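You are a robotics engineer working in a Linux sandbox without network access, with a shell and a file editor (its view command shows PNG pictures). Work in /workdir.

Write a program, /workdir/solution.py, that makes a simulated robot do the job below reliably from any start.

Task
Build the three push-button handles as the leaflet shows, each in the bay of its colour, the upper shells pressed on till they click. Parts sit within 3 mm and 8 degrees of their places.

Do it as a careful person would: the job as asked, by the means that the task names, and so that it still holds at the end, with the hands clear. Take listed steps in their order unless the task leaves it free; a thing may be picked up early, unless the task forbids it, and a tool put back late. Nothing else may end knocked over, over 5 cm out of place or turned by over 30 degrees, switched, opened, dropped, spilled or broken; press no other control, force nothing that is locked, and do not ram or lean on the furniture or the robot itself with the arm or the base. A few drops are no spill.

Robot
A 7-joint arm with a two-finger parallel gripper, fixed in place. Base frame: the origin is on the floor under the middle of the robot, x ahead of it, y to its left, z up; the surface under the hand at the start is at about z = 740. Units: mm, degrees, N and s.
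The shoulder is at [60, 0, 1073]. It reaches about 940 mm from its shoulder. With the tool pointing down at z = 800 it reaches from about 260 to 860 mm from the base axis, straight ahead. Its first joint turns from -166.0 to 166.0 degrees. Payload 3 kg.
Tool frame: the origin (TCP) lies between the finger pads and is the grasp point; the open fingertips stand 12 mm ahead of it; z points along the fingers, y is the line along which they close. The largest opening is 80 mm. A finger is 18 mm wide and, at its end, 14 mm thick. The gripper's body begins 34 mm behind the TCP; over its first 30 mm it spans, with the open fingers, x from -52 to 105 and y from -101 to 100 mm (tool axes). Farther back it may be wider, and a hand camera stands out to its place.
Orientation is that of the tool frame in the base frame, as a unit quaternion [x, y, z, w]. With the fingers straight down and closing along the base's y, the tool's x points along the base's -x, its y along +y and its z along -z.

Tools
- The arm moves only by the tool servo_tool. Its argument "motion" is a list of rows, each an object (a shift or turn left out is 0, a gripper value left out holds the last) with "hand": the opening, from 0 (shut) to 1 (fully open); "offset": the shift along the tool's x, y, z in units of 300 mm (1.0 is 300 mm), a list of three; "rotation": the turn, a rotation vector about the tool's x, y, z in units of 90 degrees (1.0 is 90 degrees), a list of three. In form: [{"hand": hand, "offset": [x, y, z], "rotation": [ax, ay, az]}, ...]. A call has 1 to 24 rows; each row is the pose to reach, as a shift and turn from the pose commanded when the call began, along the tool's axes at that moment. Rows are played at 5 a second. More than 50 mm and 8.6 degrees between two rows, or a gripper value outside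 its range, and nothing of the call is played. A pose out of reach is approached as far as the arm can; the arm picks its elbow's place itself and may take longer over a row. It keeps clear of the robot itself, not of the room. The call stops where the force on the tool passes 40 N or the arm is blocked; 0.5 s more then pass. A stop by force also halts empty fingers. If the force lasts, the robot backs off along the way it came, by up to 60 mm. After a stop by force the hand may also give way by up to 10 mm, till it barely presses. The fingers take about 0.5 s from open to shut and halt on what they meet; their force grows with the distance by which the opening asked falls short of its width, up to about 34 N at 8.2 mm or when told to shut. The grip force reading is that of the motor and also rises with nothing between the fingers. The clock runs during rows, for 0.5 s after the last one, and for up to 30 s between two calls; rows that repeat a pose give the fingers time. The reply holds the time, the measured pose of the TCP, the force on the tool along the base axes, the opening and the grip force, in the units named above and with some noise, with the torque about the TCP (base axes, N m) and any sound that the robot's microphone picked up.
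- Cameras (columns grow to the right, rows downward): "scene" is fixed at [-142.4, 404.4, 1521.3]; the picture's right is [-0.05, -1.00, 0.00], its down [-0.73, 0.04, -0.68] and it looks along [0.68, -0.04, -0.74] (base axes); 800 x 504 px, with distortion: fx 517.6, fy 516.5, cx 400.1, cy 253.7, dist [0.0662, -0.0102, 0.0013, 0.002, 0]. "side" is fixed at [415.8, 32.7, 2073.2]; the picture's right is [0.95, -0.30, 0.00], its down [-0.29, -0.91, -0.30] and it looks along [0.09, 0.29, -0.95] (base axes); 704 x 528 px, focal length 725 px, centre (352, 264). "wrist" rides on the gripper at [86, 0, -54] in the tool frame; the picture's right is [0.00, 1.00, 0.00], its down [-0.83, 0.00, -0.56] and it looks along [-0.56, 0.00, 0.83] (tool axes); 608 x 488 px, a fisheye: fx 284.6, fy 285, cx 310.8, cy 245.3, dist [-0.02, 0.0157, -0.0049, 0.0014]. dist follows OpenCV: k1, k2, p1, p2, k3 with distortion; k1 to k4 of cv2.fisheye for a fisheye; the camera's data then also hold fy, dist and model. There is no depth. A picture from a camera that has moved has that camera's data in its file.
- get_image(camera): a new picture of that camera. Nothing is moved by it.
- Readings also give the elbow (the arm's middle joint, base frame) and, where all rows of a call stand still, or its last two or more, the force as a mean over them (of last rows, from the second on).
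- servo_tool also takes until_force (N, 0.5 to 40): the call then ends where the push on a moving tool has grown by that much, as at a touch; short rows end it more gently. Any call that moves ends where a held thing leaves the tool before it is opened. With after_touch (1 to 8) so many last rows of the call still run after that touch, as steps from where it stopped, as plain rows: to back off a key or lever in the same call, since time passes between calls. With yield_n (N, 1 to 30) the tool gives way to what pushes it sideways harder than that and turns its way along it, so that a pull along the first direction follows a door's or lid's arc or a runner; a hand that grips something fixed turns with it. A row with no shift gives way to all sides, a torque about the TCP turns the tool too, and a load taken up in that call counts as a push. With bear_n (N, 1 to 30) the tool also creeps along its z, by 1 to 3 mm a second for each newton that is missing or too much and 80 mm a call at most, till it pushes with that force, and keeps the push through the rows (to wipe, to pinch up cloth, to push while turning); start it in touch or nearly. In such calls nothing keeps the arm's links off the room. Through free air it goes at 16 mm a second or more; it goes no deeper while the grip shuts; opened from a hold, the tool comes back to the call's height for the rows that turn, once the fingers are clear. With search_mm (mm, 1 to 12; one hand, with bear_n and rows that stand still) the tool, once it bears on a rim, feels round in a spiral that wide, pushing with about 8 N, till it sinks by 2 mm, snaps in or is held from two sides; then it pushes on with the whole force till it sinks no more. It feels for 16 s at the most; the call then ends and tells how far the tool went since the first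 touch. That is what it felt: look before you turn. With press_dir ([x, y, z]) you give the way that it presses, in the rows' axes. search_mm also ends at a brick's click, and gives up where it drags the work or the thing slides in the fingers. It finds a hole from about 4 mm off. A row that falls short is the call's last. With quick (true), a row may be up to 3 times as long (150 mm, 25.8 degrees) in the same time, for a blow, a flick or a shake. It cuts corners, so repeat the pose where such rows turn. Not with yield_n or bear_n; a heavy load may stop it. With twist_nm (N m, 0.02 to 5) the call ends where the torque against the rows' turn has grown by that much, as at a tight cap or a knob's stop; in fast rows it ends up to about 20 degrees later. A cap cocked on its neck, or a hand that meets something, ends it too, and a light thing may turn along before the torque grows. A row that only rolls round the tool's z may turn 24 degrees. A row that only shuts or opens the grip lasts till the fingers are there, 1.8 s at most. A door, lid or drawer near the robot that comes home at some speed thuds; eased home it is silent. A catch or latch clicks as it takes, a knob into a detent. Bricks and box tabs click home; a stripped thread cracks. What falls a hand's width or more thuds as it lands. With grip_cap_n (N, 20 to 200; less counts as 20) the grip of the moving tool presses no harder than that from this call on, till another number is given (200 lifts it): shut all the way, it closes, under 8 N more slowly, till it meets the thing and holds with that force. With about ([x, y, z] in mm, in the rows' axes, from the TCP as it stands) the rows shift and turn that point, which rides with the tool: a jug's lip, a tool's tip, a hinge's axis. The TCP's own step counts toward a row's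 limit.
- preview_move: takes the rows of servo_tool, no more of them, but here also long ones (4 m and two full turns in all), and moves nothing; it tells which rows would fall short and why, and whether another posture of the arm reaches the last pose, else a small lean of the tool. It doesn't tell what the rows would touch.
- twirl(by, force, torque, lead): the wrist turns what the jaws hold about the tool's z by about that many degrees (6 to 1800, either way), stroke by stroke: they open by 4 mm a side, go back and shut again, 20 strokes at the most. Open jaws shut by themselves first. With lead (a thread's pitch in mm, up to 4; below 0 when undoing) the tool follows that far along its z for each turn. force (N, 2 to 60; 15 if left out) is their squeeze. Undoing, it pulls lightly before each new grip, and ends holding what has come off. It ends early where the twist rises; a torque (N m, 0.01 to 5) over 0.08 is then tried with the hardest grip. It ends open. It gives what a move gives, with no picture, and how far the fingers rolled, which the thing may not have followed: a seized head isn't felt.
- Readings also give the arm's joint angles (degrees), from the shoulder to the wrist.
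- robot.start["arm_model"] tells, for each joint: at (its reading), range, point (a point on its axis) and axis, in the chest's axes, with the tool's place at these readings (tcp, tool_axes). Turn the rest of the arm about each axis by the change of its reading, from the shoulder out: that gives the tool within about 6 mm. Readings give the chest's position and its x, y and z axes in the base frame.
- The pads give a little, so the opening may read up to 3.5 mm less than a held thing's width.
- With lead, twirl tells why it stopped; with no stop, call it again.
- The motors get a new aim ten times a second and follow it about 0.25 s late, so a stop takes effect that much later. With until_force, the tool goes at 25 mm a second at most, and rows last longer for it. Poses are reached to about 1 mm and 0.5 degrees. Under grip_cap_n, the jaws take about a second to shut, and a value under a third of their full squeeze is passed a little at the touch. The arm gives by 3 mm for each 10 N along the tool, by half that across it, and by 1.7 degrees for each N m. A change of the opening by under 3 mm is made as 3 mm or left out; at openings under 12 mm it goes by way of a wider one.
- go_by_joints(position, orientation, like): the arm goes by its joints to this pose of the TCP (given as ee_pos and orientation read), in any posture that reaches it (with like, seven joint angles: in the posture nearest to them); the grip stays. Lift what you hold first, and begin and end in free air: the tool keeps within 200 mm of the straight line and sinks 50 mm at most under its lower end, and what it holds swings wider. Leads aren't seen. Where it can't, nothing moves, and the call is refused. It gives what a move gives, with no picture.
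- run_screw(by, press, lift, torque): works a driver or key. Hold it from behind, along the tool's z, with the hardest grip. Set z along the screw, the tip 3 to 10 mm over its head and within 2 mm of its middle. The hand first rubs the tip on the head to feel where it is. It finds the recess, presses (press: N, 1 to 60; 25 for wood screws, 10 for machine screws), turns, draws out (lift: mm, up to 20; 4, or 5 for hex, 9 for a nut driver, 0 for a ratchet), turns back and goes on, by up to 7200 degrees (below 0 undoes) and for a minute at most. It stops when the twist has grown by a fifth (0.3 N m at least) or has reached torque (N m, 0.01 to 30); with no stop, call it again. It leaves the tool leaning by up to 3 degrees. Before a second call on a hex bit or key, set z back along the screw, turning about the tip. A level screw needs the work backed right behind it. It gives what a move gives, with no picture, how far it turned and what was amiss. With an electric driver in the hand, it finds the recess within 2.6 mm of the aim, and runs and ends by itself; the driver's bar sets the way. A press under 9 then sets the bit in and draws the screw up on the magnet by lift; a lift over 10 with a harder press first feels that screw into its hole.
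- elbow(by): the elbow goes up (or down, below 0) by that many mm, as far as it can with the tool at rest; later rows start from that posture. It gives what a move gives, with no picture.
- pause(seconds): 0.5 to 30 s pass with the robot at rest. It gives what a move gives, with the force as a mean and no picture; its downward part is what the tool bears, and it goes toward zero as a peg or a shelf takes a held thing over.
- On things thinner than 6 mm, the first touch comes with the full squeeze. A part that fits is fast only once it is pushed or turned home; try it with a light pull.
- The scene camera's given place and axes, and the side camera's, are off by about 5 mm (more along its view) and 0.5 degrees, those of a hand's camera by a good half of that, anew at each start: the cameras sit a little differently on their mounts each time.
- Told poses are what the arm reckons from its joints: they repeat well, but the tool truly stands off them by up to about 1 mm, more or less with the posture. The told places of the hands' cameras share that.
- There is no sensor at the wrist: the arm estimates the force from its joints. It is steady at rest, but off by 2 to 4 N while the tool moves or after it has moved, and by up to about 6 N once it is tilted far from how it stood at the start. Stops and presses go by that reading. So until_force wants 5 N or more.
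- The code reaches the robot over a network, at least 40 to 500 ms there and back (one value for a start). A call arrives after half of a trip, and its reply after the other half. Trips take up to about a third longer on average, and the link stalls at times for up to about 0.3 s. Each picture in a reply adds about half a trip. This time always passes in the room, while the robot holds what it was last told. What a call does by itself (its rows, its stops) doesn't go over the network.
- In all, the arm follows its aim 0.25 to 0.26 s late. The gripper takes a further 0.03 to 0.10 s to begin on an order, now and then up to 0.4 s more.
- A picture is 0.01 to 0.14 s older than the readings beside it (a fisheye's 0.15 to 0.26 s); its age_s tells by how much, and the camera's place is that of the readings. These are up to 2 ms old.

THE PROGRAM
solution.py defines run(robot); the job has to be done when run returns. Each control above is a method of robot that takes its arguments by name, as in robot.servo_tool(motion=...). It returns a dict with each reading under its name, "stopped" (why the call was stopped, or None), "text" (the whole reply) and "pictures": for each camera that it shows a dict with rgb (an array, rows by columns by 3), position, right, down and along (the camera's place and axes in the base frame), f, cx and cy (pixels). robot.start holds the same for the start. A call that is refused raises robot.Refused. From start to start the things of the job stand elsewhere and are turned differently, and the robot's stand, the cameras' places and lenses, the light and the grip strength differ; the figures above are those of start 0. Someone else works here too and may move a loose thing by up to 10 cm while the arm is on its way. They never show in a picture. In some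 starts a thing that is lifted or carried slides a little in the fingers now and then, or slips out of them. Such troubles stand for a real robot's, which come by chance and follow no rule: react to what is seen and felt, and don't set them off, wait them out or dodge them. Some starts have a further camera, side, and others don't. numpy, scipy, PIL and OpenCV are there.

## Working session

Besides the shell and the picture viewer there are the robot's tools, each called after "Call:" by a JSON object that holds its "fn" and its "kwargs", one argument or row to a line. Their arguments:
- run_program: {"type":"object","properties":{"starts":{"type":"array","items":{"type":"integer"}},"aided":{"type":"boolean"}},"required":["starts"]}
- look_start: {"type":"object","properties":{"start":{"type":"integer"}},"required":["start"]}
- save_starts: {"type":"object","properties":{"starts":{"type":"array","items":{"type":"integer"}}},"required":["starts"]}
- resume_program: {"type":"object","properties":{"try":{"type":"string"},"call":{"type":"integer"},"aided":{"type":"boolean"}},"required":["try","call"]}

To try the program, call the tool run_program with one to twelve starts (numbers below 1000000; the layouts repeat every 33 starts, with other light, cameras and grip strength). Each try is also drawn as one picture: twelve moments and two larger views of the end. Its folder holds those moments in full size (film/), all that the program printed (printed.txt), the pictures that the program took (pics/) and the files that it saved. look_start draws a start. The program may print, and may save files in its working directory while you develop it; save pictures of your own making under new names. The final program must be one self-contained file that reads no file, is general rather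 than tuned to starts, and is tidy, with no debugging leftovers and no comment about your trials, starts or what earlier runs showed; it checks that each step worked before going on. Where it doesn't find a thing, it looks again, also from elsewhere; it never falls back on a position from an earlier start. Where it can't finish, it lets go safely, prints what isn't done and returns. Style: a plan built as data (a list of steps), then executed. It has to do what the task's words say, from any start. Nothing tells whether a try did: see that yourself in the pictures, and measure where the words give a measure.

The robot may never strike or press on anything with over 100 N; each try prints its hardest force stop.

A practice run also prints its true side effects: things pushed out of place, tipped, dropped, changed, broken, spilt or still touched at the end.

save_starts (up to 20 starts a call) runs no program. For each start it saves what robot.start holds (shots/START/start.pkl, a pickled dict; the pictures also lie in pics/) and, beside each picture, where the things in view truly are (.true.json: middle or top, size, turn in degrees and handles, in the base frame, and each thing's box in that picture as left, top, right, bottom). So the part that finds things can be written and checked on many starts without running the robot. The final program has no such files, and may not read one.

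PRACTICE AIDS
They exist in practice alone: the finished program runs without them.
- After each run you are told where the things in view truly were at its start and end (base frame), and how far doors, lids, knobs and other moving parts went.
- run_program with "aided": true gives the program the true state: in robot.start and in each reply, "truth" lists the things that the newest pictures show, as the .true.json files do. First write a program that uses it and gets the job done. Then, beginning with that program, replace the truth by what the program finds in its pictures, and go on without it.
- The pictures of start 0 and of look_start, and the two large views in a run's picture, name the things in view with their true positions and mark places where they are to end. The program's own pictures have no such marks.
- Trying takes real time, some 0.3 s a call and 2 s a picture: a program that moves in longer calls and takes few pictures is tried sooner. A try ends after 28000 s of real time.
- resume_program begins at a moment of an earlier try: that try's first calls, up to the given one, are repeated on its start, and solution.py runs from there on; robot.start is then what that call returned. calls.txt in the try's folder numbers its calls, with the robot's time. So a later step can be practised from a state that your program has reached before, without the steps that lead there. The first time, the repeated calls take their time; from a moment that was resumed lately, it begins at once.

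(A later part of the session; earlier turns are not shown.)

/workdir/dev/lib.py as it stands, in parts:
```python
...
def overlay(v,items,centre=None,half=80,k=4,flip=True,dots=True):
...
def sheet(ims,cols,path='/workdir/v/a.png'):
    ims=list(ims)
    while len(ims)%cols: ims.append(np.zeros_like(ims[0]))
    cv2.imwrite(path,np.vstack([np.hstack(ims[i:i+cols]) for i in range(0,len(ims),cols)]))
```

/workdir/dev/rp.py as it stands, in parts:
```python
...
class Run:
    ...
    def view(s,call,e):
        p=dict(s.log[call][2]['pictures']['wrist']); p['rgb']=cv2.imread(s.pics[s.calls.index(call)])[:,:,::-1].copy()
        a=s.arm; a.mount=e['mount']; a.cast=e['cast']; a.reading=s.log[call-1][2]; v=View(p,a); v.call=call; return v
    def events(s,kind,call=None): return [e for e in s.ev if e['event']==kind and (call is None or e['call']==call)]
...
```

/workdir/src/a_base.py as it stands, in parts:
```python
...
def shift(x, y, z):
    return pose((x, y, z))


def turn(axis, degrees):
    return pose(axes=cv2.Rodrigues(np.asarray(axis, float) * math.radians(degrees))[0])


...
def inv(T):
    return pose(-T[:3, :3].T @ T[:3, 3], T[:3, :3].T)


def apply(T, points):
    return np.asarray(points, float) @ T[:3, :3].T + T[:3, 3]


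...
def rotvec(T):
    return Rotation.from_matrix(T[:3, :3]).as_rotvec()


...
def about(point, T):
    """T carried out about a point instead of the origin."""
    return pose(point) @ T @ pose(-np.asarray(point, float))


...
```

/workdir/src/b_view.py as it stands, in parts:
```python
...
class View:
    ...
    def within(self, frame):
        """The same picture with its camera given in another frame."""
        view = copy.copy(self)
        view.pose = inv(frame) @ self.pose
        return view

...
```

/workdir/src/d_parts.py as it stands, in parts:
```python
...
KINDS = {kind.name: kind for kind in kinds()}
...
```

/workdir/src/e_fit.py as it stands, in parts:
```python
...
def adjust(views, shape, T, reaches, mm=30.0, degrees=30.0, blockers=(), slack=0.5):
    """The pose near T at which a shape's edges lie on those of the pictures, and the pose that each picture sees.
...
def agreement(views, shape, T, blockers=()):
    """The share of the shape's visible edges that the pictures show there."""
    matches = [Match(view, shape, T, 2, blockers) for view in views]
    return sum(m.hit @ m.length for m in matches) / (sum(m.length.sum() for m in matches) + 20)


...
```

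View /workdir/start0/pics/000_scene.png

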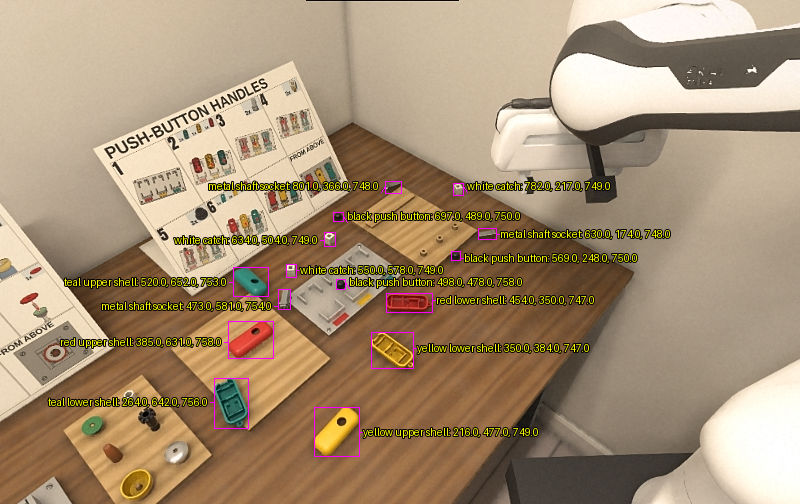

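```bash
cd /workdir/dev; export OMP_NUM_THREADS=1 OPENBLAS_NUM_THREADS=1; cat > t21.py <<'E'
from rp import *
r=Run('011_start0')
print({k:v for k,v in r.log[561][2].items() if k!='text'})
print(r.log[561][2]['text'])
for c in range(557,563): print(c,r.log[c][0],r.log[c][2].get('ee_pos'),r.log[c][2].get('wrist_force'))
ims=[]
for h in r.events('hold'):
    v=r.view(h['views'][0],h); k=KINDS[h['part']]; V=[v.within(v.tool)]; T=inv(h['before']); res=[]
    for x,z,p in itertools.product((-4,0,4),(0,3,6),(-10,0,10)):
        A=adjust(V,k.shape,shift(x,0,z)@about((0,0,7),turn(Y,p))@T,(6,5,4,3,2,2),(2,.8,2),(.7,6,.7),slack=.01)[0]
        res.append((agreement(V,k.shape,A),A))
    a,A=max(res,key=lambda q:q[0]); D=A@inv(T)
    print(h['call'],h['part'],'%.2f -> %.2f'%(agreement(V,k.shape,inv(h['after'])),a),apply(D,(0,0,7))-(0,0,7),np.degrees(rotvec(D)))
    if h['call'] in(577,242,267,339): ims.append(overlay(v,[(k.shape,v.tool@A)],half=120 if k.is_shell else 60,k=1.6 if k.is_shell else 3.2))
sheet(ims,4)
E
python3 t21.py; tail -30 ../runs/011_start0/trace.txt | cut -c1-200
```

```text
{'stopped': None, 'time_s': 974.2, 'ee_pos': [455.3, 509.0, 788.9], 'orientation': [0.922, 0.388, 0.002, 0.0], 'wrist_force': [-8.3, -5.5, 22.4], 'moment': [-0.03, 0.38, 0.2], 'finger_gap': 0.0, 'gripper_force': 25.5, 'joint angles': [51.7, 40.3, 0.5, 104.4, -0.8, 35.2, -173.0], 'elbow': [225.0, 210.0, 1261.1], "joints allow a turn about the tool's z of": [330.0, -60.0], 'chest position': [-0.5, -0.5, 1073.0], 'chest axes': [[1.0, 0.0, 0.0005], [0.0, 1.0, 0.0005], [-0.0005, -0.0005, 1.0]], 'heard': 'snap'}
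time_s: 974.2
ee_pos: [455.3, 509.0, 788.9]
orientation: [0.922, 0.388, 0.002, 0.0]
wrist_force: [-8.3, -5.5, 22.4]
moment: [-0.03, 0.38, 0.2]
finger_gap: 0.0
gripper_force: 25.5
joint angles: [51.7, 40.3, 0.5, 104.4, -0.8, 35.2, -173.0]
elbow: [225.0, 210.0, 1261.1]
joints allow a turn about the tool's z of: [330.0, -60.0]
chest position: [-0.5, -0.5, 1073.0]
chest axes: [[1.0, 0.0, 0.0005], [0.0, 1.0, 0.0005], [-0.0005, -0.0005, 1.0]]
heard: snap
557 get_image None None
558 go_by_joints [455.8, 508.5, 807.3] [-0.3, -0.1, 1.1]
559 servo_tool [455.6, 508.3, 807.3] [-0.3, 0.2, 1.2]
560 servo_tool [454.7, 508.8, 794.3] [-0.4, -0.2, 0.5]
561 servo_tool [455.3, 509.0, 788.9] [-8.3, -5.5, 22.4]
562 servo_tool [455.6, 507.5, 807.5] [-0.4, -0.5, -1.5]
146 lower 0.57 -> 0.58 [-0.16  0.02 -0.21] [ 0.25 -0.05 -0.54]
171 lower 0.62 -> 0.63 [ 0.09  0.03 -0.08] [-0.02  0.02 -0.73]
215 lower 0.41 -> 0.59 [-0.43  0.02 -0.06] [ 0.3  -0.07 -0.72]
242 socket 0.39 -> 0.67 [-2.03 -0.   -0.35] [ 0.18  0.31 -0.16]
267 socket 0.43 -> 0.61 [ 1.67 -0.43 -0.62] [-0.05 10.42  0.1 ]
339 socket 0.38 -> 0.68 [-0.3  -0.13 -1.35] [ 0.45  1.6  -0.01]
364 catch 0.52 -> 0.65 [-0.36 -0.01  1.39] [-0.04  0.93 -0.63]
391 catch 0.68 -> 0.76 [-1.09 -0.17  0.98] [ 0.39  1.09 -0.32]
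443 catch 0.75 -> 0.76 [ 0.77 -0.19 -0.1 ] [-0.58  0.69  0.15]
470 button 0.58 -> 0.68 [-0.42  0.06  0.45] [-0.16  0.94 -0.02]
495 button 0.63 -> 0.62 [ 0.08  0.18 -0.13] [-0.26  1.72 -0.02]
520 button 0.49 -> 0.63 [-0.51  0.09  0.02] [-0.02  1.5   0.01]
547 upper 0.63 -> 0.63 [-0.06  0.19 -0.95] [ 1.85  0.25 -0.53]
577 upper 0.17 -> 0.72 [-0.05  0.05  5.35] [-0.03 -0.92 -0.85]
626 upper 0.59 -> 0.69 [-0.56  0.13  0.83] [-0.08 -1.13 -0.52]
[587] register [-0.36  1.14 -0.2 ] yaw 0.07 (0.1s)
[587] measure upper yellow off [ 0.1  -0.37  1.23] yaw 0.3 tilt 2.1 agree [0.65] (0.1s)
[587] ===== press the yellow handle shut t=1014
[591]     servo_tool stop: None ['heard: snap'] [500.7, 465.4, 789.1] F [-4.0, -4.0, 21.9] gap 0.0
[592] ===== fit the upper shell in the teal bay t=1024
[592] choose_grasp upper direct False firm False w 34 open 44 lean 13 roll -8 yaw 40 tip [-0.33  1.1   1.89] (0.2s)
[599] identify CLEAR teal upper mid [518.9 651.8 751.5] r 2515 e 0.85/0.78 p 0.96 b 0  yaw -136.6 tilt 20.5 views [595, 599] (0.2s)
[599] choose_grasp upper direct False firm False w 34 open 44 lean 13 roll -9 yaw 40 tip [-0.33  1.1   1.89] (0.2s)
[604] take gap 33.3 (0.0s)
[609]     servo_tool stop: stopped in row 5: the force on the tool changed by as much as was asked; the commanded pose now lies on the row's line, as far along as the tool got ["stopped in row 5: the 
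[610] let_go upper at [-169.74   61.9    -2.28] yaw 166.5 tilt 12.0 F [0.8, -0.6, 0.3] (0.0s)
[611] choose_grasp upper direct True firm True w 34 open 44 lean 0 roll -0 yaw 32 tip [0.   0.   0.75] (0.2s)
[618] identify CLEAR teal upper mid [342.3 390.4 748.1] r 2514 e 0.82/0.76 p 0.93 b 0  yaw -149.5 tilt 0.0 views [614, 618] (0.2s)
[618] choose_grasp upper direct True firm True w 34 open 44 lean 0 roll -0 yaw 30 tip [0.   0.   0.75] (0.3s)
[623] take gap 32.8 (0.0s)
[626] see_hold moved [-0.38  0.27  0.9 ] rot [ 0.04 -1.09 -0.44] agree 0.68 gap 32.8 (0.0s)
[626] register [-1.12  0.2   0.14] yaw 0.02 (0.1s)
[629]     servo_tool stop: stopped in row 10: the force on the tool changed by as much as was asked; the commanded pose now lies on the row's line, as far along as the tool got ["stopped in row 10: th
[630] let_go upper at [ -0.76 -61.81  26.54] yaw -0.2 tilt 0.3 F [-0.2, -0.3, -0.9] (0.0s)
[636] register [-1.23  0.14  0.18] yaw 0.05 (0.1s)
[636] register [-0.58 -1.07  0.11] yaw 0.12 (0.1s)
[636] measure upper teal off [-1.17 -0.92  1.82] yaw 0.7 tilt 6.5 agree [0.4] (0.2s)
[636] ===== press the teal handle shut t=1095
[639]     servo_tool stop: stopped in row 4: the force on the tool changed by as much as was asked; the commanded pose now lies on the row's line, as far along as the tool got ["stopped in row 4: the 
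[640]     servo_tool stop: stopped in row 14: the force on the tool passed its limit at 40 N (the readings are from after the stop); the commanded pose is now the measured one ['stops so far: 1, the h
[641]     servo_tool stop: None ['stops so far: 1, the hardest at 40 N'] [544.7, 421.3, 817.8] F [0.6, -0.3, -0.8] gap 0.0
[641] ===== take the hand away t=1106
[642]     servo_tool stop: None ['stops so far: 1, the hardest at 40 N'] [545.2, 421.2, 908.0] F [-0.4, -0.4, 0.3] gap 0.0
[643]     servo_tool stop: None ['stops so far: 1, the hardest at 40 N'] [545.3, 421.3, 908.0] F [-0.4, -0.4, 0.4] gap 80.1
[643] end t=1110 cpu 145
```

View /workdir/v/a.png

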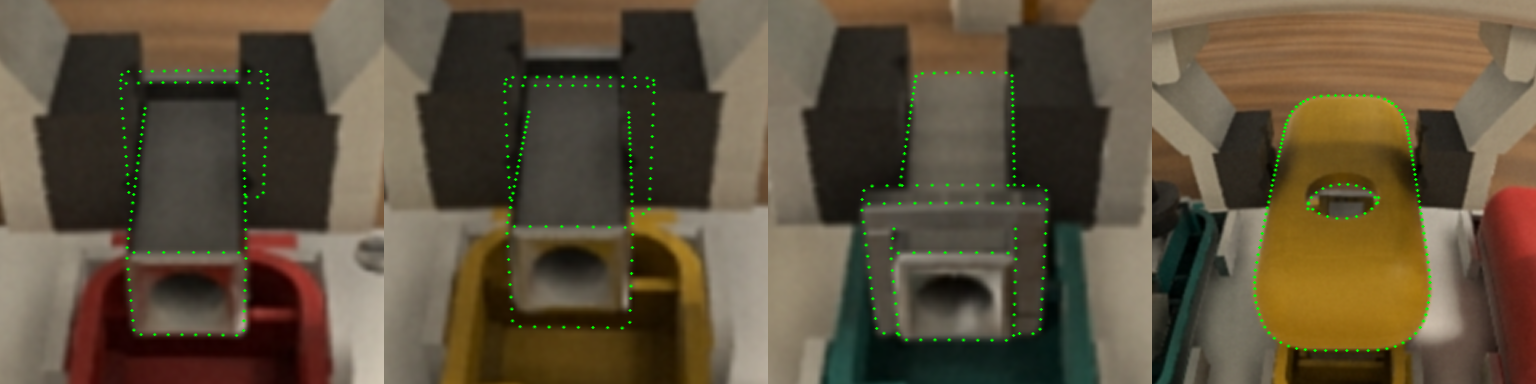

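```bash
cd /workdir; cut -c1-330 runs/012_start0/printed.txt; ls v | head -30; python3 - <<'E'
import cv2
im=cv2.imread('/workdir/start0/pics/000_scene.png'); c=im[55:280,85:355]; cv2.imwrite('/workdir/v/a.png',cv2.resize(c,None,fx=3.5,fy=3.5,interpolation=cv2.INTER_CUBIC))
E
```

```text
(0, 0) 788.7 [ 13.  -63.1  46.9] lean 0.6 [ 1.6 -0.   2.1] 15.1 []
  search 792.1 [ 16.8 -62.3  38.4] lean 0.7 [-0.4  0.3  2.8] 15.1 ['the tool went since the first touch: [2.3, 3.2, -7.9]', 'stopped in row 2: it sank and bears again, or is held from two sides; the commanded pose is now the measured one']
(-1, 0) 798.0 [ 11.9 -62.9  30.3] lean 0.7 [1.3 1.4 4.2] 15.1 []
(1, 0) 804.2 [ 13.  -63.   30.4] lean 0.6 [-0.8 -0.2  1.3] 15.1 []
(2, 0) 810.3 [ 13.4 -63.2  30.7] lean 1.2 [0.4 0.5 1.3] 15.1 []
(3.5, 0) 815.6 [ 16.7 -62.9  38.4] lean 0.9 [-0.6 -0.1  0.9] 15.1 []
  search 820.3 [ 12.9 -61.3  30.5] lean 0.7 [-0.1 -0.8  1.4] 15.1 ['the tool went since the first touch: [-3.4, -1.4, -7.9]', 'stopped in row 2: it sank and bears again, or is held from two sides; the commanded pose is now the measured one']
(1.5, 2.2) 826.4 [ 13.2 -61.3  30.6] lean 1.0 [ 0.3 -0.1  1.5] 15.1 []
(1.5, -2.2) 831.8 [ 14.2 -64.8  38.5] lean 0.8 [0.2 0.4 1.8] 15.1 []
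  search 836.8 [ 12.9 -61.7  30.2] lean 0.7 [0.6 0.7 0.9] 15.1 ['the tool went since the first touch: [-3.1, 1.1, -8.0]', 'stopped in row 2: it sank and bears again, or is held from two sides; the commanded pose is now the measured one']
a.png
b.png
c.png
scene0.png
scene1.png
scene2.png
scene3.png
scene4.png
```

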